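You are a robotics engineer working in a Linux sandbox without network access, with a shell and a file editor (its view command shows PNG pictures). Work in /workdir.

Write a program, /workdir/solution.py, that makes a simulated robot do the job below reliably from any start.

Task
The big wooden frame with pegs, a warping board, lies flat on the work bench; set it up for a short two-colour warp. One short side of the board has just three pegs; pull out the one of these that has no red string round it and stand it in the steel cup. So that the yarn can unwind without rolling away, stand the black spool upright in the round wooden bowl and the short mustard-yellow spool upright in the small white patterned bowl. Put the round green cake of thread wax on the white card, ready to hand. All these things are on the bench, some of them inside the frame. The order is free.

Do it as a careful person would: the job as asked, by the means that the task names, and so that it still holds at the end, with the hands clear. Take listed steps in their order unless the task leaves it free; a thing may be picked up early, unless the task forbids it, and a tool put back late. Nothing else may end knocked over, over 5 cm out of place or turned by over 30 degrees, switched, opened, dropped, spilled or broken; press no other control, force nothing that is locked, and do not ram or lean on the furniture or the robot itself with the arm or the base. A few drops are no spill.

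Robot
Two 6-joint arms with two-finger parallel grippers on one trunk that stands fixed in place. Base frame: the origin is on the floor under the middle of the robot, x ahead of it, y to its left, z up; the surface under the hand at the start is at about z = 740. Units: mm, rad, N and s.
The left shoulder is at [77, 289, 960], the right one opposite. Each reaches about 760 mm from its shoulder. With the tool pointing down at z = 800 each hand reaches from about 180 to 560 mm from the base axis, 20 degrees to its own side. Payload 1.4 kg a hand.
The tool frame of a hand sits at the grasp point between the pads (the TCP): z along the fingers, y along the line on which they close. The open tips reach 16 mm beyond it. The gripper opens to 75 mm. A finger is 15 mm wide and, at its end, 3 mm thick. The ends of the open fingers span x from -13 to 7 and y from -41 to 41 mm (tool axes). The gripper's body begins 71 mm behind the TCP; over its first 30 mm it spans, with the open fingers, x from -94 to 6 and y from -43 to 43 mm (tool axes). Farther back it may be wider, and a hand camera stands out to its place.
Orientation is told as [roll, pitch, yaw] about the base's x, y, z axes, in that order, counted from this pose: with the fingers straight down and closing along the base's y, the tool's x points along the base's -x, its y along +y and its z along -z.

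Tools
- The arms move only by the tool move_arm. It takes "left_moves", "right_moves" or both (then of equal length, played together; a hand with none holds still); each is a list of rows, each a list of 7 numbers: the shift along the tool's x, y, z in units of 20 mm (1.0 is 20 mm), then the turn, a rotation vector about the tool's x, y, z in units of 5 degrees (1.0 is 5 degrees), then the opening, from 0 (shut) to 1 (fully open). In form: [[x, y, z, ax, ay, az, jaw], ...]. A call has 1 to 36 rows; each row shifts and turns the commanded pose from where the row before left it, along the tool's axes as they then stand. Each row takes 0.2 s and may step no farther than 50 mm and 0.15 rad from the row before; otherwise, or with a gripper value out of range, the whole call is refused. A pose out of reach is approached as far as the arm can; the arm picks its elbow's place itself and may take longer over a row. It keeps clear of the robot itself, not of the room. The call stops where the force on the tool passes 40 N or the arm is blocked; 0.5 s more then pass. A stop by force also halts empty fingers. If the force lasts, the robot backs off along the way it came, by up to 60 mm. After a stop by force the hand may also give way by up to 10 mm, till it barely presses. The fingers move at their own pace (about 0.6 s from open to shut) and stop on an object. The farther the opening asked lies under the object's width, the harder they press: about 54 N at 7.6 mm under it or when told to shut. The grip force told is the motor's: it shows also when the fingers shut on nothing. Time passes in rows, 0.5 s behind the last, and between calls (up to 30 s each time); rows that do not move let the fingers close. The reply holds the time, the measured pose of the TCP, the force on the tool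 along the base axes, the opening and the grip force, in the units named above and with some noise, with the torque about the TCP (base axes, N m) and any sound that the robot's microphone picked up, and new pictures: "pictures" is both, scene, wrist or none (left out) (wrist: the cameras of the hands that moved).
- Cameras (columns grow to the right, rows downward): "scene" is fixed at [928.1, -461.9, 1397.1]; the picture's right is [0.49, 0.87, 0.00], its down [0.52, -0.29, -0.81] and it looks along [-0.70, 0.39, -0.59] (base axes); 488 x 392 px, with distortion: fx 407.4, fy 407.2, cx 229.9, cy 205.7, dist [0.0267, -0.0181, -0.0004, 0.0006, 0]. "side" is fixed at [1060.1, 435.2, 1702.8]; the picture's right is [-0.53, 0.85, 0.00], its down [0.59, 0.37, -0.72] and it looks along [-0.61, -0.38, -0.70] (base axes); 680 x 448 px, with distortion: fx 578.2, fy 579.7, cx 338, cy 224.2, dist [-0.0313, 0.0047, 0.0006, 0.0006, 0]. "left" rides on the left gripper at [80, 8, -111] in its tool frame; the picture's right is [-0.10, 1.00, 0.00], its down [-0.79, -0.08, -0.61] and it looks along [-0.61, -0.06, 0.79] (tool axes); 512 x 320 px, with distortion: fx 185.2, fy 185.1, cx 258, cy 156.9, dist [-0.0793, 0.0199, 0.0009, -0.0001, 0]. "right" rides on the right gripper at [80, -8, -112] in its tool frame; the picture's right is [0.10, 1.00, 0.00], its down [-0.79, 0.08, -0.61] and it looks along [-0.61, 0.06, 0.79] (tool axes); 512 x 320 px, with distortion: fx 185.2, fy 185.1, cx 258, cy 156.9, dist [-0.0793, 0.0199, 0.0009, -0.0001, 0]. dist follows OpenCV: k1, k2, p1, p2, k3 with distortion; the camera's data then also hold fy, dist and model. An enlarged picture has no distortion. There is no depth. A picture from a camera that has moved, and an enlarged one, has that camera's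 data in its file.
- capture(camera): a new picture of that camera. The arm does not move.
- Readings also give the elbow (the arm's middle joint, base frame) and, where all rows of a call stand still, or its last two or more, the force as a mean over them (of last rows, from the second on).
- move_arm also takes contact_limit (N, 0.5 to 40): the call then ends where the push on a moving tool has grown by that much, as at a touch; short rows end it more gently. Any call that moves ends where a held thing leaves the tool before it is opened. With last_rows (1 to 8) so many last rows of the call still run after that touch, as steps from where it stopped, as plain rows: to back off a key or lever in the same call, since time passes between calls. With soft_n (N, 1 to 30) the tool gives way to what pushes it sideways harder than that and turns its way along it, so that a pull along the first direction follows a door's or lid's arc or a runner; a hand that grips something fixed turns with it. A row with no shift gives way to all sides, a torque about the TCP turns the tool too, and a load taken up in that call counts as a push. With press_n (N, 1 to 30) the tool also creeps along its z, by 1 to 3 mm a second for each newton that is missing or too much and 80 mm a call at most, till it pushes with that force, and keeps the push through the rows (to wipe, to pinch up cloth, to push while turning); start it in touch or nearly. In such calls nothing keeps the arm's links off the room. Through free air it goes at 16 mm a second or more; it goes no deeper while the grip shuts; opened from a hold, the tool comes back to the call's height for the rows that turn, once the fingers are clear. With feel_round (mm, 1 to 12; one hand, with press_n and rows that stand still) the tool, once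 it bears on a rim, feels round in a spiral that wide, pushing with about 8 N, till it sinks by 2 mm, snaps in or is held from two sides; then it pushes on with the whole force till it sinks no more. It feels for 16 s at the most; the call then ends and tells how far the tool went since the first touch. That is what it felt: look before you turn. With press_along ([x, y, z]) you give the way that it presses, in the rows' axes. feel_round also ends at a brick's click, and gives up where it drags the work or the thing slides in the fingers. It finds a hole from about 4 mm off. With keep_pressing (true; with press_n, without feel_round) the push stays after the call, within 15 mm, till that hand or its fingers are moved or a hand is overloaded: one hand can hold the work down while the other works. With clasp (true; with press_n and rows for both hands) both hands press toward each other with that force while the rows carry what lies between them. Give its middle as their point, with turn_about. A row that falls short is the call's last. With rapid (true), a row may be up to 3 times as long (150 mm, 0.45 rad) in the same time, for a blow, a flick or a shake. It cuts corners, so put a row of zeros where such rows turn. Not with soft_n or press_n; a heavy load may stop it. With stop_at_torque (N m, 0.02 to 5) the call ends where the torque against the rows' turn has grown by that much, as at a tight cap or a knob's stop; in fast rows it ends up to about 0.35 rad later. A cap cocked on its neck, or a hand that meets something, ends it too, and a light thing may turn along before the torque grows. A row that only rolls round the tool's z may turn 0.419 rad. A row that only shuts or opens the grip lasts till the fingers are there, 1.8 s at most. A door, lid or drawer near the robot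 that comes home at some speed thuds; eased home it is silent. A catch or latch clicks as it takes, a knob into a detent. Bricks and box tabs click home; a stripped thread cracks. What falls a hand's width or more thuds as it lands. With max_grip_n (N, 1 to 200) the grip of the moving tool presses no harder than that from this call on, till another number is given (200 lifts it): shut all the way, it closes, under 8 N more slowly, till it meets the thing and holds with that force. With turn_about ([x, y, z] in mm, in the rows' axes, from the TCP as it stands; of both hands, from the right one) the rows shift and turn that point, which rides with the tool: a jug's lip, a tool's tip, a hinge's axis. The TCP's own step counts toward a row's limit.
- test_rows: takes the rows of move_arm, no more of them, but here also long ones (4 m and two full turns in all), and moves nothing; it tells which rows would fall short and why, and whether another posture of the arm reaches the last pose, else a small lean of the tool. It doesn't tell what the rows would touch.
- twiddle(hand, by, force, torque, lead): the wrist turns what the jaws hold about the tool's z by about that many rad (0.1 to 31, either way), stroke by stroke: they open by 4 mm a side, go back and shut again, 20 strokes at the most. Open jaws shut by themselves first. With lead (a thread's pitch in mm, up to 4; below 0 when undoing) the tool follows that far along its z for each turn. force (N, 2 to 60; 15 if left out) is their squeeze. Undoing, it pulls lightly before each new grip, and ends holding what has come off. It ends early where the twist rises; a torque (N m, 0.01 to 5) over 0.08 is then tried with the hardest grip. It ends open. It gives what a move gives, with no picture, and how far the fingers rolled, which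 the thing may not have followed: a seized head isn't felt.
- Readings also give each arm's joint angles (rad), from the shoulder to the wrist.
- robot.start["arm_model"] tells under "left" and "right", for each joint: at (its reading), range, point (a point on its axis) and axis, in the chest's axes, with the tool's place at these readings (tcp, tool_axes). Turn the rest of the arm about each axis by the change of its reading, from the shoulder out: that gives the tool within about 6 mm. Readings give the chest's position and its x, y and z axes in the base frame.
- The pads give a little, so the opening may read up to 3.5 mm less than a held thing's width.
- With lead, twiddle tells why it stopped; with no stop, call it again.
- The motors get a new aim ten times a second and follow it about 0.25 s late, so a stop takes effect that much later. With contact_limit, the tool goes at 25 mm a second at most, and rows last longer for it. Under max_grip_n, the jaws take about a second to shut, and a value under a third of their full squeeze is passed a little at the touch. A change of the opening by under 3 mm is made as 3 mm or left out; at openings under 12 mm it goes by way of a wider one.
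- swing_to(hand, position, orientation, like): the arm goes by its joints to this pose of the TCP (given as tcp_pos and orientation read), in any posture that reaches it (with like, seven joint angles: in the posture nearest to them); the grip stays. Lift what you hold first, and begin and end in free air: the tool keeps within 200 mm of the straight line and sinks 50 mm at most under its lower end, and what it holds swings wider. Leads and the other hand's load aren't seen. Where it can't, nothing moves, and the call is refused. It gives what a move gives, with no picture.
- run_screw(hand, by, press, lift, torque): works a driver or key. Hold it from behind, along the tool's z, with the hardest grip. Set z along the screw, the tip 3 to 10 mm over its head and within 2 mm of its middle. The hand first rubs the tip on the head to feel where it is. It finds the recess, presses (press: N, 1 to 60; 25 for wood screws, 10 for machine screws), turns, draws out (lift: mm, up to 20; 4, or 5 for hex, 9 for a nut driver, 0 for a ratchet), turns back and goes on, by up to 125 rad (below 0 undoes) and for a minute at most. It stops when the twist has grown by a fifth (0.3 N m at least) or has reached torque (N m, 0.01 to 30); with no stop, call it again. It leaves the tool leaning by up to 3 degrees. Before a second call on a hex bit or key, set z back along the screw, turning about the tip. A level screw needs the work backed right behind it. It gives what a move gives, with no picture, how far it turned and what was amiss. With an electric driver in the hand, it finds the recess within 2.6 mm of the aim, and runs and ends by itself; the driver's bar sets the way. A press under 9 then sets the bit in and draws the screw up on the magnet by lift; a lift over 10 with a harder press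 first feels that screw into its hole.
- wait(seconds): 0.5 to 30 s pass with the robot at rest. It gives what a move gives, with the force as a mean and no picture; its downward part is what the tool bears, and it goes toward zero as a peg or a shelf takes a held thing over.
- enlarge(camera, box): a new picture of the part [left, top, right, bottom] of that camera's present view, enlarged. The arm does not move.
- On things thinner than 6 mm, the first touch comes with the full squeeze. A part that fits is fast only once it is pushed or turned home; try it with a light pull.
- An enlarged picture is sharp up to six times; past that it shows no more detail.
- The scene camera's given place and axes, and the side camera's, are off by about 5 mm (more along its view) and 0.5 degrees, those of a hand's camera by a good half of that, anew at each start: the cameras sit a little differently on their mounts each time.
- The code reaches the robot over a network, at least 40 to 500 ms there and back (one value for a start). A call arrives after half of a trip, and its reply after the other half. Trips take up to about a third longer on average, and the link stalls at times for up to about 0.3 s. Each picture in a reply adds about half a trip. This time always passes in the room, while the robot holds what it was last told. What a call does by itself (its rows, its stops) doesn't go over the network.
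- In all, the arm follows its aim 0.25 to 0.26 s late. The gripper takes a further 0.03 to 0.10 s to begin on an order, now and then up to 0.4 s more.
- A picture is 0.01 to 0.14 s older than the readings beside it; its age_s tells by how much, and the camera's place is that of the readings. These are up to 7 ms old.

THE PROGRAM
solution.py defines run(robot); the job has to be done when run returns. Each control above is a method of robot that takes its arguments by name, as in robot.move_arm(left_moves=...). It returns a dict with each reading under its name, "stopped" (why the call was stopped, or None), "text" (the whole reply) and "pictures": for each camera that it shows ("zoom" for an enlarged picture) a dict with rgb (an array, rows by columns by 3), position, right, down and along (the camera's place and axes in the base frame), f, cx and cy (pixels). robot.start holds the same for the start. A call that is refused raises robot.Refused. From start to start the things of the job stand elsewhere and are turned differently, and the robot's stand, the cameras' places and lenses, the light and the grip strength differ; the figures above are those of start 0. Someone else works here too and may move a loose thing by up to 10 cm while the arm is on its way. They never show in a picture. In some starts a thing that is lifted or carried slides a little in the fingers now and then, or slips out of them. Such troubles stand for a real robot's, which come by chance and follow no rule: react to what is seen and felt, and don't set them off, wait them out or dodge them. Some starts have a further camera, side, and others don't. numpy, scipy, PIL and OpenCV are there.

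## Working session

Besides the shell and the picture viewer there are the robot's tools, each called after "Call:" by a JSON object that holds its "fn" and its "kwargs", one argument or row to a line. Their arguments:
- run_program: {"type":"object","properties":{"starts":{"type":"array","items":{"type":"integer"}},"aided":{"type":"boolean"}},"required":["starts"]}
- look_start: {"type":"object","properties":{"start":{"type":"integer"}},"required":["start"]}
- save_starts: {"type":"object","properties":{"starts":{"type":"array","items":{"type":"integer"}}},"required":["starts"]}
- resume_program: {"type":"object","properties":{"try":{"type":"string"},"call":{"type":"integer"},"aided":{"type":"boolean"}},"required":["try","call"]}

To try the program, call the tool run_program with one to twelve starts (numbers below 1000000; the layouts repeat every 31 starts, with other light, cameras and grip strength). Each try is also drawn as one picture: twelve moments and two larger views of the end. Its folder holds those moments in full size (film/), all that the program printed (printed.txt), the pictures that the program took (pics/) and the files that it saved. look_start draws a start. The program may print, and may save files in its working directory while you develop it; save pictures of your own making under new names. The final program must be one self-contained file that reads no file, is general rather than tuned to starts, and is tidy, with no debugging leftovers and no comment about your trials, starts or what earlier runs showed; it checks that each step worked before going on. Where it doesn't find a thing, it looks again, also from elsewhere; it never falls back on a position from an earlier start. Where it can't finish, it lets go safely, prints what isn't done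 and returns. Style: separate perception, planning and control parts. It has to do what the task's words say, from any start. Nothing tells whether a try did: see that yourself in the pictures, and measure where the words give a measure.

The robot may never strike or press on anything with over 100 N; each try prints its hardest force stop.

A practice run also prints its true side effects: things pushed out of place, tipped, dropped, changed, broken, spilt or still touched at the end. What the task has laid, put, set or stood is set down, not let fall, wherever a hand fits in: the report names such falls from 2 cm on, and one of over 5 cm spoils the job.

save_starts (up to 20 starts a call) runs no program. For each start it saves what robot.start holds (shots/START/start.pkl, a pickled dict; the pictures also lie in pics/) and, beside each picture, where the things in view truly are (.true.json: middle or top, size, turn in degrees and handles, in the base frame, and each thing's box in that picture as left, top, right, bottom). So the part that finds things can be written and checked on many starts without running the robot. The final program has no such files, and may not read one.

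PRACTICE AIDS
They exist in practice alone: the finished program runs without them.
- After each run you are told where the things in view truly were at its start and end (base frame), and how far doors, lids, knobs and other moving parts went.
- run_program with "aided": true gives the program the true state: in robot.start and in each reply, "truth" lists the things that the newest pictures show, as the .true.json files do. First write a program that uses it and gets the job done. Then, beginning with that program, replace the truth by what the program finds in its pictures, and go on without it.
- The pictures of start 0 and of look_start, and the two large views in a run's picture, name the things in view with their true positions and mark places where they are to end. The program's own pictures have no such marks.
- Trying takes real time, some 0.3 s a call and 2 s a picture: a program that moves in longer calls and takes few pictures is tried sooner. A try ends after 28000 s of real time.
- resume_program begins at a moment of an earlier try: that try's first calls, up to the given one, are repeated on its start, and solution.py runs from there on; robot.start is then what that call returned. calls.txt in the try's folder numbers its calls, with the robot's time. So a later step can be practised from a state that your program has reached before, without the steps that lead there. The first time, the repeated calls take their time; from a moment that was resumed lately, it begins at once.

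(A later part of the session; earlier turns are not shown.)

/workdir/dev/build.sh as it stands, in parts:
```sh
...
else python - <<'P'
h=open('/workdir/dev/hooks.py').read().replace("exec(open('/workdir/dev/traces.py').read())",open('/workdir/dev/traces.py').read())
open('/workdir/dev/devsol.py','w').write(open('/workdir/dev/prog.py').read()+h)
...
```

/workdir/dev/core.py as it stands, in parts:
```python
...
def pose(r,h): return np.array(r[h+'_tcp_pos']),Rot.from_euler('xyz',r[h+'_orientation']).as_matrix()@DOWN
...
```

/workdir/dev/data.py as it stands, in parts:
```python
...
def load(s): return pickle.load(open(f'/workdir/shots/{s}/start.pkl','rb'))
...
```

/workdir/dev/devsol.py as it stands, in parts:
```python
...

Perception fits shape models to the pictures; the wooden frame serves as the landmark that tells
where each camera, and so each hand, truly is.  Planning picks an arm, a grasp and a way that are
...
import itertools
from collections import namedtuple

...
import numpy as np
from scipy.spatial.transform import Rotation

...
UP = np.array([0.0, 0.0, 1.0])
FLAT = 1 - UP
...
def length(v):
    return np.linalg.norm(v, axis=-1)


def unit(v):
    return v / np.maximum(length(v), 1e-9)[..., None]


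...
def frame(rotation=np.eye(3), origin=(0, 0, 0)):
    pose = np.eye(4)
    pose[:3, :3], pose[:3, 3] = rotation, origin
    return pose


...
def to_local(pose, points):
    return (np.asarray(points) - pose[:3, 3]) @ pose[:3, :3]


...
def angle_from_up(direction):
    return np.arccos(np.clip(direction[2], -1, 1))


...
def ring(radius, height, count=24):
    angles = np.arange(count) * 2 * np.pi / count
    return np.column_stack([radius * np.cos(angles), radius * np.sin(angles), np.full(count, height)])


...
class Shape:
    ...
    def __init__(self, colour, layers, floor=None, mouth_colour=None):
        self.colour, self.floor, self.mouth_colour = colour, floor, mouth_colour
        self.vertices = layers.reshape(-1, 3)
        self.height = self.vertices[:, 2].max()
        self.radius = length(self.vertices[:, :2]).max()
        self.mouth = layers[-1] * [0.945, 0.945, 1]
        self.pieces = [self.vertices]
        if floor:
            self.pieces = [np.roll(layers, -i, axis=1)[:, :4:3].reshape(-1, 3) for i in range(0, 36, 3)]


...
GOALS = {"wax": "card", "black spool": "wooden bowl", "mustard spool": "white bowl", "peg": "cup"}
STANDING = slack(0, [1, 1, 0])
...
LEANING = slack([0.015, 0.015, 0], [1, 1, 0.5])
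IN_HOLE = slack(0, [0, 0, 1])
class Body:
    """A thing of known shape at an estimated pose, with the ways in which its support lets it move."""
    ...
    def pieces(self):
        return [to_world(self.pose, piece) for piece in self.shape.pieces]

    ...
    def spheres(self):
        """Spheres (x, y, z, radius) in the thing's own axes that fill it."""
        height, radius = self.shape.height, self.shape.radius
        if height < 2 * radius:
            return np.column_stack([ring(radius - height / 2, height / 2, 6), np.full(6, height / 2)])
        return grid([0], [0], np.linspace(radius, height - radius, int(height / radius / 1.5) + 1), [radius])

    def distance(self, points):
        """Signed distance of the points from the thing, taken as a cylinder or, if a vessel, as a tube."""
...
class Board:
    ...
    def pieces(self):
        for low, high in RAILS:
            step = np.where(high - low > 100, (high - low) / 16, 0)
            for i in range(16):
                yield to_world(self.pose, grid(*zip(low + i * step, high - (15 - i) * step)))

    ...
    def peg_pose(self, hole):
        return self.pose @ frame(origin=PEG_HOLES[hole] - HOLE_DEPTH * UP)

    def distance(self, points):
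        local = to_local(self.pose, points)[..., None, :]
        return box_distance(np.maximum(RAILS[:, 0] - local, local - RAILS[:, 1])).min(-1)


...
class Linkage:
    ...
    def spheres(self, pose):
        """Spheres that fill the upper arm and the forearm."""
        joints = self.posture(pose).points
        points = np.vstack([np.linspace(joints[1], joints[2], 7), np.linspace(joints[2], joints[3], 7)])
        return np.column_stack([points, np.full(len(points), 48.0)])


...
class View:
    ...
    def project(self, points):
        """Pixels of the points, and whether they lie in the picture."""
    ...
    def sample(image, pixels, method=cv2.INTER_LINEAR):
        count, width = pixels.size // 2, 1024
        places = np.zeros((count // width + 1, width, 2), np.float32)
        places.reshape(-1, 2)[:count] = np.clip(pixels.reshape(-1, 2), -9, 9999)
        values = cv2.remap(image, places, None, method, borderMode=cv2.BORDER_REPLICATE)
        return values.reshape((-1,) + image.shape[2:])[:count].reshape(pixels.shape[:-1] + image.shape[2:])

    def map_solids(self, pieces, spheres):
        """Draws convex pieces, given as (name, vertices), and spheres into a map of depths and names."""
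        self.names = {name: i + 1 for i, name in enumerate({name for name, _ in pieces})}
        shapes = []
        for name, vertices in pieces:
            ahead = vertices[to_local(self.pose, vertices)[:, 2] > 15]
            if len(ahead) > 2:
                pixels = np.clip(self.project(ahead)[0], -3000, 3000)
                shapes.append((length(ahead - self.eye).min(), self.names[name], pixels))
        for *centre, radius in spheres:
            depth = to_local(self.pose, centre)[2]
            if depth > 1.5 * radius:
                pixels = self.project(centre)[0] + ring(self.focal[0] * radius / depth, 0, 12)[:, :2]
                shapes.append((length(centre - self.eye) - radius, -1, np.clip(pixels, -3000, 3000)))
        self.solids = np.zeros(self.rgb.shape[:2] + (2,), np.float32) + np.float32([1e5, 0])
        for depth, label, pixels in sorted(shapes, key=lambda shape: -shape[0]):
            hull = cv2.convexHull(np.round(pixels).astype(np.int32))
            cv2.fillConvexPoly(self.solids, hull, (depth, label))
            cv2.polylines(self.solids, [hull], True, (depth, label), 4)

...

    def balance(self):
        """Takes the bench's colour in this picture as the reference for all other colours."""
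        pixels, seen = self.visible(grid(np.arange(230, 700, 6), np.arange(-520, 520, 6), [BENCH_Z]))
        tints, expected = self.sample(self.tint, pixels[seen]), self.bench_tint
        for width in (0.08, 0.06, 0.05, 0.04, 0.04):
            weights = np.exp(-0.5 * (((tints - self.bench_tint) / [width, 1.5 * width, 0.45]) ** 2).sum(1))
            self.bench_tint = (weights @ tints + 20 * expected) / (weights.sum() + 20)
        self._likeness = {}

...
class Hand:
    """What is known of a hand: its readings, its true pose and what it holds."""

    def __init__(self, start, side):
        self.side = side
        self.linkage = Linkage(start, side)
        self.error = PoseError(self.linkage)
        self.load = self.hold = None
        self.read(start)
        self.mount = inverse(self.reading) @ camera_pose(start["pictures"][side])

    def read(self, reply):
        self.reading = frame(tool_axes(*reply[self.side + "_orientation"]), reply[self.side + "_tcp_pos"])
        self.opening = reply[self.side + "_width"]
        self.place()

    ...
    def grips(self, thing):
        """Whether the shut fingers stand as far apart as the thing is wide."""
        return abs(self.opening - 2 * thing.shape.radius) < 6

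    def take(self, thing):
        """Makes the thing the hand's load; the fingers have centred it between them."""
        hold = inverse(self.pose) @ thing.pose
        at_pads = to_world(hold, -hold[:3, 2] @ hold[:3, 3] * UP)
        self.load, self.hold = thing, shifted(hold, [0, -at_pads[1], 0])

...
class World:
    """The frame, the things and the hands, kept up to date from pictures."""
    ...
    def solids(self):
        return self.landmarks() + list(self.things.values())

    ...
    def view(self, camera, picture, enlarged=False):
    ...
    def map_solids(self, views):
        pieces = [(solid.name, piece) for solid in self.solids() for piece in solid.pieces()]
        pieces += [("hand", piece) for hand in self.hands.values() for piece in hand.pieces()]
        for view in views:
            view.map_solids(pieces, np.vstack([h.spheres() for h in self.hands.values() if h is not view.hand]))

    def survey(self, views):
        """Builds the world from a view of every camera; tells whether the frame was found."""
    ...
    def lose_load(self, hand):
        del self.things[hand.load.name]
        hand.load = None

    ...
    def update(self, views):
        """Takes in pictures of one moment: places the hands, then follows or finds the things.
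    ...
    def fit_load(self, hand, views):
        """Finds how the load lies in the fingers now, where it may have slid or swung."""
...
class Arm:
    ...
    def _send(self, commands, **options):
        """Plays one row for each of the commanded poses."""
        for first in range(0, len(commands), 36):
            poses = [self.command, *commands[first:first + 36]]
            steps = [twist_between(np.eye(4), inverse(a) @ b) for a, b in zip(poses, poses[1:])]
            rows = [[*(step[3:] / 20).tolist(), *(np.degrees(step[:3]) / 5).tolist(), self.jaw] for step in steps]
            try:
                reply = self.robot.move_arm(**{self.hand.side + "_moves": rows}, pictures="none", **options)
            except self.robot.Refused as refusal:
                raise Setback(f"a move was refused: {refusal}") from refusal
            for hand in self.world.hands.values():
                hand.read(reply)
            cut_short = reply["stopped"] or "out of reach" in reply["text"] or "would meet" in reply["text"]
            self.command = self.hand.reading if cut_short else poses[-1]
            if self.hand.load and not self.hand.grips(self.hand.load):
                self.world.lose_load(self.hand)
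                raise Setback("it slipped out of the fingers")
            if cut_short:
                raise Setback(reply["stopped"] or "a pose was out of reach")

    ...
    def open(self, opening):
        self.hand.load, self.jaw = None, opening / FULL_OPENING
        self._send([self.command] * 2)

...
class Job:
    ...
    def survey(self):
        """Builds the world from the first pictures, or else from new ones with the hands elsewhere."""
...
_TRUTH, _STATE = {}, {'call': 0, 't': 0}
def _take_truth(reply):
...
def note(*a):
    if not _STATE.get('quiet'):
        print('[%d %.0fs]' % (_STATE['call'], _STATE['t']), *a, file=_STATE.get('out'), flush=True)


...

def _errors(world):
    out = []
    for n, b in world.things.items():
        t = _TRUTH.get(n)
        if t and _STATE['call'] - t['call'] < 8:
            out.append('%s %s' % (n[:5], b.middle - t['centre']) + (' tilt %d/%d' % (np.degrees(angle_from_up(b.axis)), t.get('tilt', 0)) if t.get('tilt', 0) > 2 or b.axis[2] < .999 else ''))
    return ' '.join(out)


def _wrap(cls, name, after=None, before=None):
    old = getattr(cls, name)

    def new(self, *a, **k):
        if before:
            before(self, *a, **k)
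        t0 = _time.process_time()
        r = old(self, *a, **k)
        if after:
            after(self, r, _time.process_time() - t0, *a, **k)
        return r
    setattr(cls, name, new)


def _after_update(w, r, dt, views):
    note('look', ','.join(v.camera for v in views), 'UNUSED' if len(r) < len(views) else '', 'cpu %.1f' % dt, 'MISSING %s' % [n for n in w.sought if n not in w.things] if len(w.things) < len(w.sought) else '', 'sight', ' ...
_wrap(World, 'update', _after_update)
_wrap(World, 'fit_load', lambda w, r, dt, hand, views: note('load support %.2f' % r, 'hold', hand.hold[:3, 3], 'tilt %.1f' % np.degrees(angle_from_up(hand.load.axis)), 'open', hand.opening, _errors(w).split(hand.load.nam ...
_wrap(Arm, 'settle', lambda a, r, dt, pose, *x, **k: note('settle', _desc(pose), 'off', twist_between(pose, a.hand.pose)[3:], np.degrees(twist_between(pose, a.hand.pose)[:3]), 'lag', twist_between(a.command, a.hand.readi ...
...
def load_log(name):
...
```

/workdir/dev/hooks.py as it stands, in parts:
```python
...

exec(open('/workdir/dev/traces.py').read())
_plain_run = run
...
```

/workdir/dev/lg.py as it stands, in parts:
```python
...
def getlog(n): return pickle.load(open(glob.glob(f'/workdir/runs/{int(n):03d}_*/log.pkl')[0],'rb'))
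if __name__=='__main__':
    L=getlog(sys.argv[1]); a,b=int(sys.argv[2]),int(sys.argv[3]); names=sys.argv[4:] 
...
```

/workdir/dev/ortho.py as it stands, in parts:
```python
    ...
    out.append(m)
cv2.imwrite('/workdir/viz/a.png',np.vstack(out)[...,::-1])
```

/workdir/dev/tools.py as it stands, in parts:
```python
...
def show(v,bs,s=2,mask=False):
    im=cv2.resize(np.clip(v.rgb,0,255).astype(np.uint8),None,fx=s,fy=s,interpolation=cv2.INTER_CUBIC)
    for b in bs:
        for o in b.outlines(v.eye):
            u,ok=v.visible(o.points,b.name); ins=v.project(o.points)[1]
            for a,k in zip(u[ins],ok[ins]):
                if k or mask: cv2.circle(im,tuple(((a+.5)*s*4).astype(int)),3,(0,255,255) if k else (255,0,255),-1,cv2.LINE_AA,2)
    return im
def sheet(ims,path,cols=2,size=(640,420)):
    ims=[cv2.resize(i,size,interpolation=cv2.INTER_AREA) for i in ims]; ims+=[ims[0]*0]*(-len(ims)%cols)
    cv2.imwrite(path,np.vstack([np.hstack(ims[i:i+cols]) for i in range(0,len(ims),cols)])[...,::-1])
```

```bash
cd /workdir; head -60 runs/010_start1/trace.txt | cut -c1-210
```

```text
[0 0s] look scene,side  cpu 1.4  sight cup,woode,white,card,black,musta,wax | white [-3.5 -1.8  0. ] cup [-1.3 -1.6 -0.5] black [-1.4 -4.  -0.5] musta [-2.2 -2.9 -0.5] wax [-1.9 -3.8  0. ] woode [-1.  -3.4 -0.5
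[0 0s] look scene,right,left,side  cpu 1.1  sight cup,woode,white,card,black,musta,wax | white [-3.2 -2.4  0. ] cup [-1.6 -2.3 -0.5] black [-1.3 -4.  -0.5] musta [-2.6 -2.7 -0.5] wax [-1.7 -4.1  0. ] woode [-0.
[0 0s] pegs True [1.3 7.9 1.2 0.3 8.4 7.3 2.3]
[0 0s] look scene,right,left,side  cpu 2.7  sight cup,woode,white,card,black,musta,wax | white [-3.9 -2.6  0. ] cup [-1.8 -2.9 -0.5] black [-1.3 -4.5 -0.5] musta [-3.2 -3.2 -0.5] wax [-1.9 -4.4  0. ] woode [-1.
[0 0s] ==== transfer ('wax',)
[2 11s] travel right [ 250. -410.  985.] h0 t0 off [ 2.4 -1.9 -0.1]
[3 13s] travel left [437.8   8.1 885. ] h-22 t20 off [-2.5  2.1  2.3]
[4 13s] look left  cpu 0.1  sight cup,woode,card,musta,wax | white [-3.9 -3.7  0. ] cup [-1.5 -3.9 -0.5] black [-1.3 -4.5 -0.5] musta [-3.6 -3.9 -0.5] wax [-2.1 -4.7  0. ] woode [-0.8 -4.5 -0.5] card [-1.  -4.9
[6 18s] settle [451.9   1.9 800.6] h-22 t20 off [ 0.9 -1.  -0.6] [-0.2 -0.2 -0.4] lag [ 1.6 -2.6  6. ]
[7 18s] look left  cpu 0.5  sight wax | white [-3.3 -3.8  0. ] cup [-0.8 -3.6 -0.5] black [-1.3 -4.5 -0.5] musta [-3.4 -3.9 -0.5] wax [-3.  -4.4  0. ] woode [-0.8 -4.5 -0.5] card [-1.7 -5.   0.1]
[7 18s] Setback in new: the wax is not where it was.
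[13 23s] look left,right,scene,side  cpu 0.4  sight cup,woode,white,card,musta,wax | white [-3.6 -2.1  0. ] cup [-1.3 -4.1 -0.5] black [-1.4 -4.3 -0.5] musta [-3.4 -3.4 -0.5] wax [-2.6 -4.3  0. ] woode [-1.6 -4
[13 23s] ==== transfer ('wax',)
[15 30s] travel left [396.2  -1.2 885. ] h-45 t20 off [ 0.6  2.3 -5. ]
[16 30s] look left  cpu 0.1  sight card,cup,wax | white [-3.4 -2.8  0. ] cup [-2.2 -4.7 -0.5] black [-1.4 -4.3 -0.5] musta [-3.5 -3.4 -0.5] wax [-2.7 -4.8  0. ] woode [-1.5 -4.9 -0.5] card [-1.  -5.4  0.1]
[18 35s] settle [407.  -12.5 800.6] h-45 t20 off [-0.9  1.  -3.3] [ 0.   0.2 -0.1] lag [0.7 1.8 2.7]
[19 35s] look left  cpu 0.1  sight wax | white [-3.4 -2.8  0. ] cup [-2.2 -4.5 -0.5] black [-1.4 -4.3 -0.5] musta [-3.1 -3.3 -0.5] wax [-1.6 -4.8  0. ] woode [-1.5 -4.9 -0.5] card [ 0.3 -6.2  0.1]
[21 38s] settle [418.2 -22.7 761.1] h-45 t20 off [ 0.6 -0.6  0.3] [-0.  -0.2 -0.1] lag [-0.3  1.5  3.7]
[22 38s] look left  cpu 0.1  sight wax | white [-3.4 -2.8  0. ] cup [-2.2 -4.5 -0.5] black [-1.4 -4.3 -0.5] musta [-3.6 -3.4 -0.5] wax [-2.6 -5.   0. ] woode [-1.5 -4.9 -0.5] card [-0.2 -6.2  0.1]
[23 42s] closed 37.2
[25 46s] settle [419.5 -23.4 800.8] h-45 t19 off [ 0.1 -1.1  0.2] [-0.3 -0.  -0.1] lag [-2.6  2.4 -9.6]
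[26 46s] look left  cpu 0.1  sight white | white [-3.4 -5.9  0. ] cup [-2.3 -5.1 -0.5] black [-1.4 -4.3 -0.5] musta [-3.6 -3.4 -0.5] wax [-2.  -4.5 -0.3] woode [-1.5 -4.9 -0.5] card [-0.8 -6.1  0.1]
[26 46s] load support 1.00 hold [ 6.3 -1.1 19.3] tilt 0.9 open 37.2  [-2.9 -5.1  0.2] woode [-1.5 
[27 50s] travel left [524.1 100.8 870. ] h-45 t20 off [-1.5 -0.3  3.4]
[28 50s] look left  cpu 0.1  sight card,woode | white [-3.8 -5.9  0. ] cup [-1.8 -5.6 -0.5] black [-1.4 -4.3 -0.5] musta [-3.5 -3.7 -0.5] wax [-1.6 -5.6 -0.2] woode [-0.9 -5.8 -0.5] card [-1.6 -6.2  0.1]
[30 50s] load support 1.00 hold [ 6.9 -1.1 17.8] tilt 0.6 open 37.2  [-2.3 -4.9  1. ] woode [-0.9 
[34 57s] settle [559.2  64.7 794.4] h-45 t21 off [-1.6  0.6 -3.9] [0.1 0.4 0.2] lag [ -3.5   2.  -10.2]
[35 57s] look left  cpu 0.1  sight card | white [-3.8 -5.9  0. ] cup [-1.8 -5.6 -0.5] black [-1.4 -4.3 -0.5] musta [-3.5 -3.7 -0.5] wax [-1.8 -4.8  1.6] woode [-0.9 -5.8 -0.5] card [-1.4 -5.7  0.1]
[37 57s] load support 1.00 hold [ 6.9 -0.9 18.5] tilt 0.4 open 37.2  [-1.5 -4.9  1. ] woode [-0.9 
[41 63s] settle [559.   65.2 774. ] h-45 t21 off [ 0.7  0.  -0.8] [-0.1  0.   0.1] lag [1.9 1.5 3.7]
[42 63s] look left  cpu 0.1  sight card | cup [-1.8 -5.6 -0.5] black [-1.4 -4.3 -0.5] musta [-3.5 -3.7 -0.5] wax [-1.1 -4.9  1.1] woode [-0.9 -5.7 -0.5] card [-1.4 -5.6  0.1]
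[42 63s] load support 0.67 hold [ 7.1 -1.1 18.7] tilt 0.1 open 37.2  [-1.3 -5.   0.9] woode [-0.9 
[49 71s] touched [558.9  63.9 740.5]
[52 75s] look left  cpu 0.1  sight card | white [-3.8 -5.9  0. ] cup [-1.6 -5.6 -0.5] black [-1.4 -4.3 -0.5] musta [-3.3 -3.7 -0.5] wax [-1.1 -5.1 -0.7] woode [-0.8 -5.5 -0.5] card [-1.4 -5.5  0.1]
[54 75s] look left,scene,side  cpu 0.3  sight cup,white,card,black,musta | white [-3.8 -1.8  0. ] cup [-1.8 -3.  -0.5] black [-1.3 -3.7 -0.5] musta [-2.9 -3.3 -0.5] wax [-1.1 -5.1 -0.7] woode [-1.4 -5.  -0.5] c
[55 82s] travel left [250. 400. 985.] h0 t0 off [ 4.5  0.1 -0.6]
[56 82s] look left  cpu 0.1  sight cup | white [-3.8 -1.8  0. ] cup [-0.6 -5.2 -0.5] black [-1.3 -3.6 -0.5] musta [-3.  -3.4 -0.5] wax [-1.1 -5.1 -0.7] woode [-1.4 -5.  -0.5] card [-2.2 -5.   0.1]
[58 82s] look left,scene,side  cpu 0.3  sight cup,woode,white,card,black,musta | white [-3.8 -1.6  0. ] cup [-1.7 -3.5 -0.5] black [-1.4 -3.2 -0.5] musta [-2.9 -3.3 -0.5] wax [-1.1 -5.1 -0.7] woode [-1.3 -3.8 -
[58 82s] Setback in new: the wax is not to be seen where it was.
[64 85s] look left,right,scene,side  cpu 0.9 MISSING ['wax'] sight cup,woode,white,card,black,musta | white [-3.7 -1.9  0. ] cup [-1.6 -3.  -0.5] black [-1.3 -3.  -0.5] musta [-3.1 -2.9 -0.5] woode [-1.3 -3.8 -
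[64 85s] ==== transfer ('wax',)
[65 91s] travel left [331.7 125.9 903. ] h-28 t30 off [0.3 0.4 2.7]
[68 91s] look left,scene,side  cpu 0.7 MISSING ['wax'] sight cup,woode,white,card,black,musta | white [-3.8 -1.9  0. ] cup [-1.  -2.6 -0.5] black [-1.5 -4.  -0.5] musta [-3.1 -3.4 -0.5] woode [-0.9 -4.4 -0.5] c
[69 96s] travel left [250. 400. 985.] h0 t0 off [ 1.  -1.6 -0.7]
[70 98s] travel right [ 321.9 -341.9  919. ] h0 t20 off [ 0.3 -1.1 -0.2]
[73 98s] look right,scene,side  cpu 0.6 MISSING ['wax'] sight cup,woode,white,card,black,musta | white [-3.7 -1.5  0. ] cup [-1.6 -2.3 -0.5] black [-1.5 -3.9 -0.5] musta [-2.9 -3.  -0.5] woode [-1.2 -3.8 -0.5] 
[74 102s] travel right [ 250. -410.  985.] h0 t0 off [-0.9  2.1 -0.4]
[75 104s] travel left [401.7 293.1 919.3] h0 t19 off [-2.6  1.6  0. ]
[78 104s] look left,scene,side  cpu 0.6 MISSING ['wax'] sight cup,woode,white,card,black,musta | white [-3.7 -1.7  0. ] cup [-2.2 -2.5 -0.5] black [-1.5 -3.  -0.5] musta [-3.2 -3.1 -0.5] woode [-1.5 -4.1 -0.5] 
[79 109s] travel left [250. 400. 985.] h0 t0 off [ 0.  -1.7 -2.7]
[80 112s] travel right [ 351.3 -164.6  902.7] h28 t29 off [0.1 0.1 4.3]
[83 112s] look right,scene,side  cpu 0.6 MISSING ['wax'] sight cup,woode,white,card,black,musta | white [-4.1 -1.9  0. ] cup [-1.1 -2.  -0.5] black [-1.4 -3.5 -0.5] musta [-3.2 -2.9 -0.5] woode [-1.1 -3.8 -0.5]
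[83 112s] Setback in new: the wax is nowhere to be seen.
[89 116s] look left,right,scene,side  cpu 0.8 MISSING ['wax'] sight cup,woode,white,card,black,musta | white [-4.1 -1.9  0. ] cup [-1.3 -2.8 -0.5] black [-1.3 -2.8 -0.5] musta [-3.3 -2.8 -0.5] card [-2.4 -3.1  
[89 116s] ==== transfer ('wax',)
[90 121s] travel right [ 250. -410.  985.] h0 t0 off [-0.6  1.8 -1. ]
[91 124s] travel left [331.7 125.9 903. ] h-28 t30 off [-0.   0.7  1.5]
[94 124s] look left,scene,side  cpu 0.7 MISSING ['wax'] sight cup,woode,white,card,black,musta | white [-3.8 -1.8  0. ] cup [-1.  -2.7 -0.5] black [-1.5 -3.8 -0.5] musta [-3.3 -2.8 -0.5] woode [-0.9 -4.1 -0.5] 
[95 130s] travel left [250. 400. 985.] h0 t0 off [-0.7 -1.2 -0.2]
[96 132s] travel right [ 321.9 -341.9  919. ] h0 t20 off [-0.1  0.  -0.5]
```

```bash
cd /workdir; grep -n -A48 "transfer ('peg'" runs/010_start1/trace.txt | head -75 | cut -c1-220 | sed 's/sight.*|/|/'
```

```text
132:[209 277s] ==== transfer ('peg',)
133-[211 277s] look scene,side  cpu 0.7 MISSING ['wax'] | white [-4.1 -1.7  0. ] black [-2.1 -2.3  2.6] tilt 5/0 musta [-6.2 13.3 -1.3] tilt 24/4 card [-2.6 -3.   0.1]
134-[211 277s] pegs True [0.3 8.6 0.5 0.4 8.5 6.9 2.5]
135-[217 277s] redness [[None, None], [1.13, 0.96], [1.17, 0.96]]
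136-[219 286s] travel right [ 250. -410.  985.] h0 t0 off [ 1.2  1.8 -4.6]
137-[220 291s] travel left [389.7 -98.6 981.2] h-52 t41 off [-2.1  3.9  1.5]
138-[221 291s] look left  cpu 0.2 MISSING ['wax'] | white [-4.3 -4.9  0. ] cup [-2.  -2.5 -0.5] black [-2.1 -2.3  2.6] tilt 5/0 musta [-5.2 12.9 -1.1] tilt 24/4 woode [-1.2 -4.  -0.5] card [-2.6 -3.   0.1
139-[222 294s] settle [ 407.5 -122.4  945.7] h-52 t41 off [ 0.5 -1.4  0.6] [ 0.1  0.2 -0.1] lag [-1.6  2.5  2.1]
140-[223 294s] look left  cpu 0.2 MISSING ['wax'] | white [-4.4 -5.7  0. ] cup [-2.  -2.5 -0.5] black [-2.1 -2.3  2.6] tilt 5/0 musta [-4.4 12.5 -0.9] tilt 24/4 woode [-1.2 -4.  -0.5] card [-2.6 -3.   0.1
141-[224 296s] settle [ 424.2 -144.7  916.8] h-52 t41 off [-0.1  0.5  0.1] [ 0.2  0.2 -0.3] lag [-1.7  3.   2.2]
142-[225 296s] look left  cpu 0.2 MISSING ['wax'] | white [-4.3 -6.2  0. ] cup [-2.  -2.5 -0.5] black [-2.1 -2.3  2.6] tilt 5/0 musta [-3.9 12.3 -0.8] tilt 24/4 woode [-1.2 -4.  -0.5] card [-2.6 -3.   0.1
143-[226 298s] closed 14.1
144-[226 298s] pull
145-[250 357s] pulled
146-[252 357s] frame moved [ 0.   0.  -0.  -0.9  0.3  0.1]
147-[253 357s] look left  cpu 0.2 MISSING ['wax'] | white [-4.4 -5.9  0. ] cup [-2.  -2.5 -0.5] black [-2.1 -2.3  2.6] tilt 5/0 musta [-4.2 10.9 -0.2] tilt 24/4 woode [-1.2 -4.  -0.5] card [-2.6 -3.   0
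148-[255 357s] load support 0.83 hold [ 86.5  -1.1 112.7] tilt 3.6 open 13.9  [-2.6 -4.3  0.5] tilt 3/3
149-[256 364s] travel left [ 364.1  124.  1013.1] h-29 t38 off [-1.2 -1.6 -1.1]
150-[257 364s] look left  cpu 0.3 MISSING ['wax'] | white [-4.  -6.2  0. ] cup [-1.5 -3.4 -0.5] black [-1.1 -3.2  2.8] tilt 2/0 musta [-5.1 10.6 -0.2] tilt 24/4 woode [-0.8 -4.2 -0.5] card [-1.3 -3.
151-[259 364s] load support 0.86 hold [ 86.4  -1.1 112.6] tilt 0.9 open 13.9  [-1.9 -2.4  1. ]
152-[261 369s] settle [ 407.8   98.6 1012.9] h-29 t38 off [ 1.5 -0.8  0.3] [ 0.1 -0.1 -0.2] lag [-3.7  0.3 -2.1]
153-[262 369s] look left  cpu 0.3 MISSING ['wax'] | white [-4.3 -7.3  0. ] cup [-1.6 -3.5 -0.5] black [-1.4 -4.4  3.6] musta [-5.3 10.3 -0. ] tilt 24/4 woode [-1.  -4.1 -0.5] card [-1.  -3.4  0.1] peg [
154-[264 369s] look left,scene,side  cpu 0.7 MISSING ['wax'] | white [-4.1 -1.9  0. ] cup [-2.2 -2.8 -0.5] black [-2.5 -4.3  3.2] musta [-4.5  6.4  0.6] tilt 22/4 woode [-1.4 -3.9 -
155-[266 369s] load support 0.98 hold [ 86.3  -0.9 112.5] tilt 0.3 open 13.9  [-2.6 -3.9  1.6]
156-[268 377s] settle [406.5  99.6 899.8] h-29 t38 off [-0.2  0.1 -0.4] [-0.2 -0.1 -0.1] lag [-1.3 -0.8  3.5]
157-[269 377s] look left  cpu 0.3 MISSING ['wax'] | white [-4.2 -2.3  0. ] cup [-1.7 -3.6 -0.5] black [-5.7 -3.7  2.2] musta [-4.4  6.2  0.9] tilt 22/4 woode [-0.4 -4.6 -0.5] card [-1.5 -3.6  0.1] p
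158-[269 377s] load support 0.48 hold [ 73.1  -1.1 122. ] tilt 7.3 open 13.9  [ 2.6 -6.3  0.9] tilt 7/0
159-[273 382s] touched [405.8  96.  743.9]
160-[276 386s] look left  cpu 0.5 MISSING ['wax'] | white [-3.9 -6.2  0. ] cup [-1.6 -4.  -0.5] black [-2.1 -3.8  3.4] tilt 3/0 musta [-4.8  5.9  1. ] tilt 22/4 woode [-0.7 -4.7 -0.5] card
161-[276 386s] Setback in new: the peg has not stayed at the cup.
162-[282 389s] look left,right,scene,side  cpu 1.8 MISSING ['wax'] | white [-4.1 -2.   0. ] cup [-1.4 -4.2 -0.5] black [-1.9 -3.1  2.6] tilt 2/0 musta [-4.1  5.5  2.5] tilt 22/4 woo
163:[282 389s] ==== transfer ('peg',)
164-[283 395s] travel left [250. 400. 985.] h0 t0 off [-1.4 -3.7 -0.2]
165-[285 395s] look scene,side  cpu 0.8 MISSING ['wax'] | white [-4.  -1.4  0. ] cup [-1.1 -4.  -0.5] black [-2.3 -2.5  3.1] tilt 7/0 musta [-3.6  5.4  2.6] tilt 22/4 woode [-1.3 -3.9 -
166-[285 395s] ==== transfer ('wax',)
167-[286 400s] travel left [331.7 125.9 903. ] h-28 t30 off [-1.5 -0.4  2.5]
168-[289 400s] look left,scene,side  cpu 1.2 MISSING ['wax'] | white [-4.1 -1.6  0. ] cup [-1.  -4.6 -0.5] black [-2.1 -3.   2.6] tilt 4/0 musta [-4.   5.5  2.4] tilt 23/4 woode [-0.9 -
169-[290 406s] travel left [250. 400. 985.] h0 t0 off [-0.6 -3.4  0.4]
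170-[291 408s] travel right [ 321.9 -341.9  919. ] h0 t19 off [ 0.3 -1.4 -0.5]
171-[294 408s] look right,scene,side  cpu 1.3 MISSING ['wax'] | white [-4.1 -1.4  0. ] cup [-1.3 -4.1 -0.5] black [-2.  -2.7  2.6] tilt 7/0 musta [-3.7  5.2  2.9] tilt 22/4 woode [-1.2 -3.2 -
172-[295 412s] travel right [ 250. -410.  985.] h0 t0 off [ 0.8  1.3 -1.2]
173-[296 415s] travel left [371.8 293.1 903. ] h0 t30 off [ 0.3 -1.   4.2]
174-[299 415s] look left,scene,side  cpu 1.2 MISSING ['wax'] | white [-4.1 -1.6  0. ] cup [-1.3 -4.1 -0.5] black [-2.  -3.9  4. ] tilt 6/0 musta [-3.9  5.4  3.1] tilt 22/4 woode [-1.3 -
175-[300 420s] travel left [250. 400. 985.] h0 t0 off [-0.9 -2.8  0.3]
176-[301 423s] travel right [ 351.3 -164.6  902.7] h28 t29 off [ 0.5 -0.9  3.4]
177-[304 423s] look right,scene,side  cpu 1.2 MISSING ['wax'] | white [-4.4 -1.4  0. ] cup [-1.4 -3.9 -0.5] black [-2.5 -3.3  4.6] tilt 9/0 musta [-3.7  4.9  2.9] tilt 22/4 woode [-1.2 
178-[304 423s] Setback in new: the wax is nowhere to be seen.
179-[310 428s] look left,right,scene,side  cpu 1.7 MISSING ['wax'] | white [-4.4 -1.4  0. ] cup [142.1  10.2  -0.5] black [-2.2 -3.4  4.6] tilt 9/0 musta [-3.8  4.6  2.7] tilt 21/4 card [
180-[310 428s] ==== transfer ('wax',)
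181-[311 434s] travel right [ 250. -410.  985.] h0 t0 off [ 0.6  1.4 -1. ]
182-[312 437s] travel left [331.7 125.9 903. ] h-28 t30 off [-1.  -0.6  3. ]
183-[315 437s] look left,scene,side  cpu 1.1 MISSING ['wax'] | white [-3.9 -1.7  0. ] cup [142.6  12.1  -0.5] black [-2.4 -4.4  2.4] tilt 2/0 musta [-3.9  5.1  2.9] tilt 22/4 woode 
184-[316 443s] travel left [250. 400. 985.] h0 t0 off [-0.5 -3.  -0.1]
185-[317 445s] travel right [ 321.9 -341.9  919. ] h0 t19 off [ 0.5 -1.7  0.2]
186-[320 445s] look right,scene,side  cpu 1.2 MISSING ['wax'] | white [-4.1 -1.6  0. ] cup [142.6  12.6  -0.5] black [-1.9 -4.5  2.3] tilt 2/0 musta [-3.9  5.4  3.4] tilt 22/4 woode [-1.  -5.4 -0.5
187-[321 449s] travel right [ 250. -410.  985.] h0 t0 off [-0.5  2.2 -0.3]
188-[322 452s] travel left [371.8 293.1 903. ] h0 t29 off [-0.9 -1.2  4.4]
189-[325 452s] look left,scene,side  cpu 1.1 MISSING ['wax'] | white [-4.  -1.5  0. ] cup [142.9  13.9  -0.5] black [-1.8 -4.5  2.4] tilt 2/0 musta [-3.7  4.8  3.5] tilt 21/4 woode [-1.  -6. 
190-[326 456s] travel left [250. 400. 985.] h0 t0 off [-1.6 -4.2  0.3]
191-[327 460s] travel right [ 351.3 -164.6  902.7] h28 t30 off [-0.1 -2.   2.5]
192-[330 460s] look right,scene,side  cpu 1.0 MISSING ['wax'] | white [-4.4 -1.3  0. ] cup [142.9  14.2  -0.5] black [-2.2 -4.6  2.3] tilt 2/0 musta [-3.9  4.9  3.4] tilt 23/4 woode [-1. 
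193-[330 460s] Setback in new: the wax is nowhere to be seen.
194-[336 464s] look left,right,scene,side  cpu 1.3 MISSING ['wax'] | white [-4.4 -1.4  0. ] cup [143.1  14.   -0.5] black [-2.2 -4.7  2.3] tilt 2/0 musta [-3.7  4.8  3.2] tilt 22/4 card [
195-[336 464s] ==== transfer ('wax',)
196-[337 470s] travel right [ 250. -410.  985.] h0 t0 off [0.3 0.9 0.7]
197-[338 473s] travel left [331.7 125.9 903. ] h-28 t30 off [-0.7 -1.3  2.5]
198-[341 473s] look left,scene,side  cpu 1.0 MISSING ['wax'] | white [-4.  -1.7  0. ] cup [142.7  13.5  -0.5] black [-2.2 -4.6  1.2] musta [-3.9  5.5  2.7] tilt 22/4 woode [-0.7 -5.
199-[342 478s] travel left [250. 400. 985.] h0 t0 off [-0.8 -2.9  0.3]
200-[343 480s] travel right [ 321.9 -341.9  919. ] h0 t19 off [ 0.7 -0.6  1.2]
201-[346 480s] look right,scene,side  cpu 1.2 MISSING ['wax'] | white [-4.1 -1.6  0. ] cup [143.2  13.1  -0.5] black [-2.4 -4.7  1.2] musta [-3.9  5.8  3.6] tilt 24/4 woode [-1.  -5.5 -0.5] card [-
202-[347 485s] travel right [ 250. -410.  985.] h0 t0 off [-0.   1.9  0.2]
203-[348 487s] travel left [371.8 293.1 903. ] h0 t29 off [-0.5 -1.3  4.7]
204-[351 487s] look left,scene,side  cpu 1.2 MISSING ['wax'] | white [-4.  -1.5  0. ] cup [143.3  14.3  -0.5] black [-2.1 -4.7  1.3] musta [-3.9  5.1  3.9] tilt 25/4 woode [-1.  -6.  -0.5] ca
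205-[352 492s] travel left [250. 400. 985.] h0 t0 off [-0.2 -3.5  0.5]
206-[353 495s] travel right [ 351.3 -164.6  902.7] h28 t30 off [ 1.2 -1.   3. ]
```

```bash
cd /workdir; python - <<'EOF'
p='/workdir/parts/2_view.py'; s=open(p).read()
a=s.index('    def map_solids(self, pieces, spheres):'); b=s.index('    def balance(self):')
s=s[:a]+'''    def rays(self, pixels):
        lens = frame(np.diag([*self.focal, 1]))[:3, :3] + np.outer([*self.centre, 0], UP)
        flat = cv2.undistortPoints(pixels[:, None].astype(np.float32), lens, self.distortion)[:, 0]
        return unit(np.column_stack([flat, np.ones(len(flat))])) @ self.pose[:3, :3].T

    def _covered(self, corners):
        """The pixels, as (column, row), in and just around the convex hull of the corners."""
        hull = cv2.convexHull(np.round(np.clip(corners, -3000, 3000)).astype(np.int32))
        mask = np.zeros(self.rgb.shape[:2], np.uint8)
        cv2.fillConvexPoly(mask, hull, 1)
        cv2.polylines(mask, [hull], True, 1, 4)
        pixels = cv2.findNonZero(mask)
        return np.zeros((0, 2), int) if pixels is None else pixels.reshape(-1, 2)

    def map_solids(self, pieces, spheres):
        """Draws a map of depths for each name among the convex pieces (name, hull), and one for the spheres."""
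        self._depths = defaultdict(lambda: np.full(self.rgb.shape[:2], 1e5, np.float32))
        self._fronts = {}

        def draw(name, pixels, depths):
            place = pixels[:, 1], pixels[:, 0]
            self._depths[name][place] = np.minimum(self._depths[name][place], depths)

        for name, hull in pieces:
            ahead = hull.points[to_local(self.pose, hull.points)[:, 2] > 15]
            pixels = self._covered(self.project(ahead)[0]) if len(ahead) > 2 else ()
            heights = hull.equations @ np.append(self.eye, 1)
            if len(pixels) and heights.max() > 0:
                slopes = np.maximum(-self.rays(pixels) @ hull.equations[heights > 0, :3].T, 1e-3)
                draw(name, pixels, np.minimum((heights[heights > 0] / slopes).max(1), length(ahead - self.eye).max()))
        for *centre, radius in spheres:
            depth = to_local(self.pose, centre)[2]
            if depth > 1.5 * radius:
                disc = self.project(centre)[0] + ring(self.focal[0] * radius / depth, 0, 12)[:, :2]
                draw("arms", self._covered(disc), length(centre - self.eye) - radius)

    def visible(self, points, name=None):
        """Pixels of the points, and whether they are in sight; the named solid does not hide them."""
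        if name not in self._fronts:
            self._fronts[name] = np.min([self._depths["arms"]] + [depths for other, depths in self._depths.items()
                                                                  if other != name], axis=0)
        pixels, inside = self.project(points)
        front = self.sample(self._fronts[name], pixels, cv2.INTER_NEAREST)
        return pixels, inside & (front > length(points - self.eye) - 3)

'''+s[b:]
s=s.replace("lens = frame(np.diag([*self.focal, 1]))[:3, :3] + np.outer","lens = np.diag([*self.focal, 1]) + np.outer")
open(p,'w').write(s)
p='/workdir/parts/0_head.py'; s=open(p).read()
s=s.replace("from collections import namedtuple","from collections import defaultdict, namedtuple")
s=s.replace("from scipy.spatial.transform","from scipy.spatial import ConvexHull\nfrom scipy.spatial.transform")
open(p,'w').write(s)
p='/workdir/parts/1_models.py'; s=open(p).read()
s=s.replace('''        self.pieces = [self.vertices]
''','''        self.pieces = [layers[:, ::3].reshape(-1, 3)] if len(layers) > 1 else []
''')
open(p,'w').write(s)
p='/workdir/parts/3_world.py'; s=open(p).read()
s=s.replace('''        pieces = [(solid.name, piece) for solid in self.solids() for piece in solid.pieces()]
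        pieces += [("hand", piece) for hand in self.hands.values() for piece in hand.pieces()]
''','''        pieces = [(solid.name, ConvexHull(piece)) for solid in [*self.solids(), *self.hands.values()]
                  for piece in solid.pieces()]
''')
s=s.replace('''    """What is known of a hand: its readings, its true pose and what it holds."""
''','''    """What is known of a hand: its readings, its true pose and what it holds."""

    name = "arms"
''')
open(p,'w').write(s)
EOF
sh dev/build.sh; cat dev/tools.py; cat > dev/wr.py <<'EOF'
"""World replay: feeds a recorded try's pictures and readings into a fresh World, whatever the control flow was."""
import sys; sys.path.insert(0,'/workdir/dev')
from devsol import *; import devsol as D
from tools import show, sheet
def replay(name, upto=10**6, first=0, hook=None):
    log=load_log(name); W=World(log[0][2]); D._take_truth(log[0][2]); D._STATE['quiet']=first>0
    latest={c:W.view(c,p) for c,p in log[0][2]['pictures'].items()}
    W.survey(list(latest.values())); group=[]; zooms=[]; jaw={'left':1,'right':1}; pend=None
    W.single_out_idle_peg=None
    for i,(n,k,r) in enumerate(log[1:upto+1],1):
        D._STATE['call']=i; D._STATE['quiet']=i<first; D._take_truth(r)
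        nxt=log[i+1] if i+1<len(log) else ('end',{},{})
        if n=='move_arm':
            side='left' if 'left_moves' in k else 'right'; h=W.hands[side]; j=k[side+'_moves'][-1][6]
            if j>0 and h.load:
                t=h.load; g=W.things.get(GOALS[t.name]); h.load=None
                if g: t.pose=frame(origin=t.foot*FLAT+g.floor*UP); t.freedom=LEANING if g.shape.floor else STANDING
            for x in W.hands.values(): x.read(r)
            if h.load and not h.grips(h.load): W.lose_load(h); note('LOST')
            if j==0 and jaw[side]>0:
                c=[t for t in W.things.values() if t.name in GOALS]+W.pegs
                t=min(c,key=lambda t:t.distance(h.pose[:3,3]))
                if t in W.pegs: W.pegs.remove(t); t=W.things['peg']=Body('peg',t.pose,IN_HOLE); W.sought.append('peg')
                W.handled.add(t.name)
                if h.grips(t): h.take(t)
            jaw[side]=j
        elif n=='capture':
            v=W.view(k['camera'],r['pictures'][k['camera']]); latest[v.camera]=v; group.append(v)
            if nxt[0]!='capture': W.update(group); pend=group; group=[]
        elif n=='enlarge':
            zooms.append(W.view(k['camera'],r['pictures']['zoom'],True))
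        if n!='move_arm' and nxt[0] in('move_arm','end') or i==upto:
            for h in W.hands.values():
                if h.load and pend and any(v.hand is h for v in pend): W.fit_load(h,[latest[h.side]]+zooms)
            if hook: hook(W,i,pend,zooms)
            if i<upto: zooms=[]; pend=None
    return W,pend,zooms,latest
if __name__=='__main__':
    W,V,Z,L=replay(sys.argv[1],int(sys.argv[3]),int(sys.argv[2]))
    if V or Z: sheet([show(v,W.solids(),2,True) for v in (V or [])+Z],'/workdir/viz/a.png')
EOF
cat > dev/traces_short.txt <<'EOF'
EOF
python - <<'EOF'
p='/workdir/dev/hooks.py'; s=open(p).read()
a=s.index('def _errors(world):'); b=s.index('def _wrap(')
s=s[:a]+'''def _errors(world, only=None):
    """Errors beyond 3 mm, less the common offset of the world."""
    out, fresh = [], {n: _TRUTH[n] for n in world.things if n in _TRUTH and _STATE['call'] - _TRUTH[n]['call'] < 4}
    if fresh and not hasattr(world, '_off') and world.pegs and 'peg' in _TRUTH:
        world._off = Body('peg', world.board.peg_pose(1)).middle - _TRUTH['peg']['centre']
    for n, t in fresh.items():
        b = world.things[n]
        e, tilt = b.middle - t['centre'] - getattr(world, '_off', 0), np.degrees(angle_from_up(b.axis))
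        if only == n or (not only and (length(e) > 4.5 or abs(tilt - t.get('tilt', 0)) > 4)):
            out.append('%s %s tilt %d/%d' % (n[:5], e, tilt, t.get('tilt', 0)))
    return ' '.join(out)


'''+s[b:]
open(p,'w').write(s)
p='/workdir/dev/traces.py'; s=open(p).read()
s=s.replace("_errors(w).split(hand.load.name[:5])[-1][:30]","_errors(w, hand.load.name)").replace("n[:5] for n in w.in_sight","n[:3] for n in sorted(w.in_sight)")
open(p,'w').write(s)
EOF
sh dev/build.sh; cd dev; time python wr.py 010_start1 40 310 | cut -c1-200 | head -80
```

```text
import prog as P, numpy as np, cv2
from prog import *; from data import load,truth,names
np.set_printoptions(precision=2,suppress=True,linewidth=220)
NM={'cup':'cup','black spool':'black','mustard spool':'mustard','wooden bowl':'wood','white bowl':'white','wax':'wax','card':'card','peg':'peg'}
def show(v,bs,s=2,mask=False):
    im=cv2.resize(np.clip(v.rgb,0,255).astype(np.uint8),None,fx=s,fy=s,interpolation=cv2.INTER_CUBIC)
    for b in bs:
        for o in b.outlines(v.eye):
            u,ok=v.visible(o.points,b.name); ins=v.project(o.points)[1]
            for a,k in zip(u[ins],ok[ins]):
                if k or mask: cv2.circle(im,tuple(((a+.5)*s*4).astype(int)),3,(0,255,255) if k else (255,0,255),-1,cv2.LINE_AA,2)
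    return im
def sheet(ims,path,cols=2,size=(640,420)):
    ims=[cv2.resize(i,size,interpolation=cv2.INTER_AREA) for i in ims]; ims+=[ims[0]*0]*(-len(ims)%cols)
    cv2.imwrite(path,np.vstack([np.hstack(ims[i:i+cols]) for i in range(0,len(ims),cols)])[...,::-1])
[42 0s] look left  cpu 0.1  sight car | 
[42 0s] load support 1.00 hold [ 7.35 -1.26 18.17] tilt 0.4 open 37.2 wax [ 1.41 -0.09  1.75] tilt 0/2
[54 0s] look left,scene,side  cpu 0.5  sight bla,car,cup,mus,wax,whi | 
[58 0s] look left,scene,side  cpu 0.6  sight bla,car,cup,mus,wax,whi,woo | 
[64 0s] look left,right,scene,side  cpu 0.8  sight bla,car,cup,mus,wax,whi,woo | 
[68 0s] look left,scene,side  cpu 0.7  sight bla,car,cup,mus,wax,whi,woo | 
[73 0s] look right,scene,side  cpu 0.6  sight bla,car,cup,mus,wax,whi,woo | 
[78 0s] look left,scene,side  cpu 0.7  sight bla,car,cup,mus,wax,whi,woo | 
[83 0s] look right,scene,side  cpu 0.6  sight bla,car,cup,mus,wax,whi,woo | 
[89 0s] look left,right,scene,side  cpu 0.9  sight bla,car,cup,mus,wax,whi,woo | 
[94 0s] look left,scene,side  cpu 0.7  sight bla,car,cup,mus,wax,whi,woo | 
[99 0s] look right,scene,side  cpu 0.6  sight bla,car,cup,mus,wax,whi,woo | 
[104 0s] look left,scene,side  cpu 0.7  sight bla,car,cup,mus,wax,whi,woo | 
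[109 0s] look right,scene,side  cpu 0.6  sight bla,car,cup,mus,wax,whi,woo | 
[115 0s] look left,right,scene,side  cpu 0.8  sight bla,car,cup,mus,wax,whi,woo | 
[120 0s] look left,scene,side  cpu 0.7  sight bla,car,cup,mus,wax,whi,woo | 
[125 0s] look right,scene,side  cpu 0.6  sight bla,car,cup,mus,wax,whi,woo | 
[130 0s] look left,scene,side  cpu 0.7  sight bla,car,cup,mus,wax,whi,woo | 
[135 0s] look right,scene,side  cpu 0.5  sight bla,car,cup,mus,wax,whi,woo | 
[141 0s] look left,right,scene,side  cpu 0.8  sight bla,car,cup,mus,wax,whi,woo | 
[145 0s] look left  cpu 0.4  sight bla,cup,wax | 
[147 0s] look left  cpu 0.3  sight bla,cup,wax | 
[149 0s] look left  cpu 0.3  sight bla,cup | 
[153 0s] look left  cpu 0.3  sight car,cup,wax | 
[153 0s] load support 0.97 hold [25.1  -1.12 68.25] tilt 0.4 open 46.8 black [-1.99  2.46  2.86] tilt 0/0
[155 0s] look left  cpu 0.3  sight car,cup,wax,woo | 
[157 0s] load support 0.87 hold [23.74 -1.62 71.98] tilt 1.1 open 46.8 black [ 0.66  0.45 -0.04] tilt 1/0
[160 0s] look left  cpu 0.3  sight car,wax,woo | woode [ 4.44 -1.3  -0.01] tilt 0/0
[162 0s] load support 0.88 hold [23.69 -1.58 73.02] tilt 1.4 open 46.8 black [ 0.24  1.04 -0.13] tilt 1/1
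[167 0s] look left,scene,side  cpu 0.6  sight car,cup,mus,wax,whi,woo | 
[167 0s] load support 0.93 hold [22.78 -0.89 68.28] tilt 3.3 open 46.8 black [-3.77  3.21  4.61] tilt 3/2
[174 0s] look left  cpu 0.4  sight bla,car,wax | 
[178 0s] look right  cpu 0.2  sight car,mus,wax,whi | 
[180 0s] look right  cpu 0.3  sight mus,wax,whi | 
[182 0s] look right  cpu 0.3  sight mus | 
[186 0s] look right  cpu 0.3  sight wax,whi | 
[186 0s] load support 0.90 hold [15.53  0.64 47.56] tilt 1.9 open 48.3 musta [0.51 1.37 0.95] tilt 1/0
[188 0s] look right  cpu 0.3  sight car,wax,whi | 
[190 0s] load support 0.85 hold [14.91  1.11 48.49] tilt 0.4 open 48.3 musta [-1.11  1.95  1.08] tilt 0/1
[193 0s] look right  cpu 0.3  sight wax,whi | 
[195 0s] load support 0.87 hold [14.89  1.15 48.4 ] tilt 0.5 open 48.3 musta [-0.75  1.6   0.76] tilt 0/1
[198 0s] look right  cpu 0.3  sight whi | 
[198 0s] load support 0.74 hold [10.63  1.12 58.95] tilt 7.9 open 47.9 musta [ 0.61  0.77 -8.2 ] tilt 7/1
[211 0s] look right,scene,side  cpu 0.6  sight bla,car,cup,mus,wax,whi,woo | 
[221 0s] look left  cpu 0.2  sight whi | 
[223 0s] look left  cpu 0.2  sight whi | 
[225 0s] look left  cpu 0.2  sight whi | 
[253 0s] look scene,side,left  cpu 0.5  sight bla,car,mus,wax,whi,woo | 
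[255 0s] load support 0.84 hold [ 87.4   -0.86 111.61] tilt 3.3 open 13.9 peg [0.39 1.29 0.92] tilt 3/3
[257 0s] look left  cpu 0.2  sight bla,cup,wax,woo | 
[259 0s] load support 0.86 hold [ 86.57  -1.11 111.75] tilt 1.0 open 13.9 peg [1.21 1.99 1.75] tilt 0/1
[264 0s] look left,scene,side  cpu 0.6  sight bla,car,cup,mus,wax,whi,woo | 
[266 0s] load support 0.99 hold [ 86.24  -0.92 112.16] tilt 0.4 open 13.9 peg [0.47 0.8  2.13] tilt 0/0
[269 0s] look left  cpu 0.4  sight bla,cup,woo | 
[269 0s] load support 0.91 hold [100.25  -0.72 100.32] tilt 7.2 open 13.9 peg [-4.35  4.93  1.16] tilt 7/0
[276 0s] look left  cpu 0.4  sight bla,cup,peg,whi,woo | peg [-4.82  4.93 -4.85] tilt 24/21
[282 0s] look left,right,scene,side  cpu 1.6  sight bla,car,mus,peg,wax,whi,woo | 
[285 0s] look scene,side  cpu 0.4  sight bla,car,mus,wax,whi,woo | peg [  -9.71 -652.31  -12.81] tilt 19/2
[289 0s] look left,scene,side  cpu 1.1  sight bla,car,cup,mus,wax,whi,woo | cup [145.51  15.83  -0.01] tilt 0/0
[294 0s] look right,scene,side  cpu 1.0  sight car,mus,wax,whi,woo | 
[299 0s] look left,scene,side  cpu 1.0  sight car,mus,wax,whi,woo | cup [145.88  16.16  -0.01] tilt 0/0
real	9m5.655s
user	0m58.149s
sys	3m4.112s
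```

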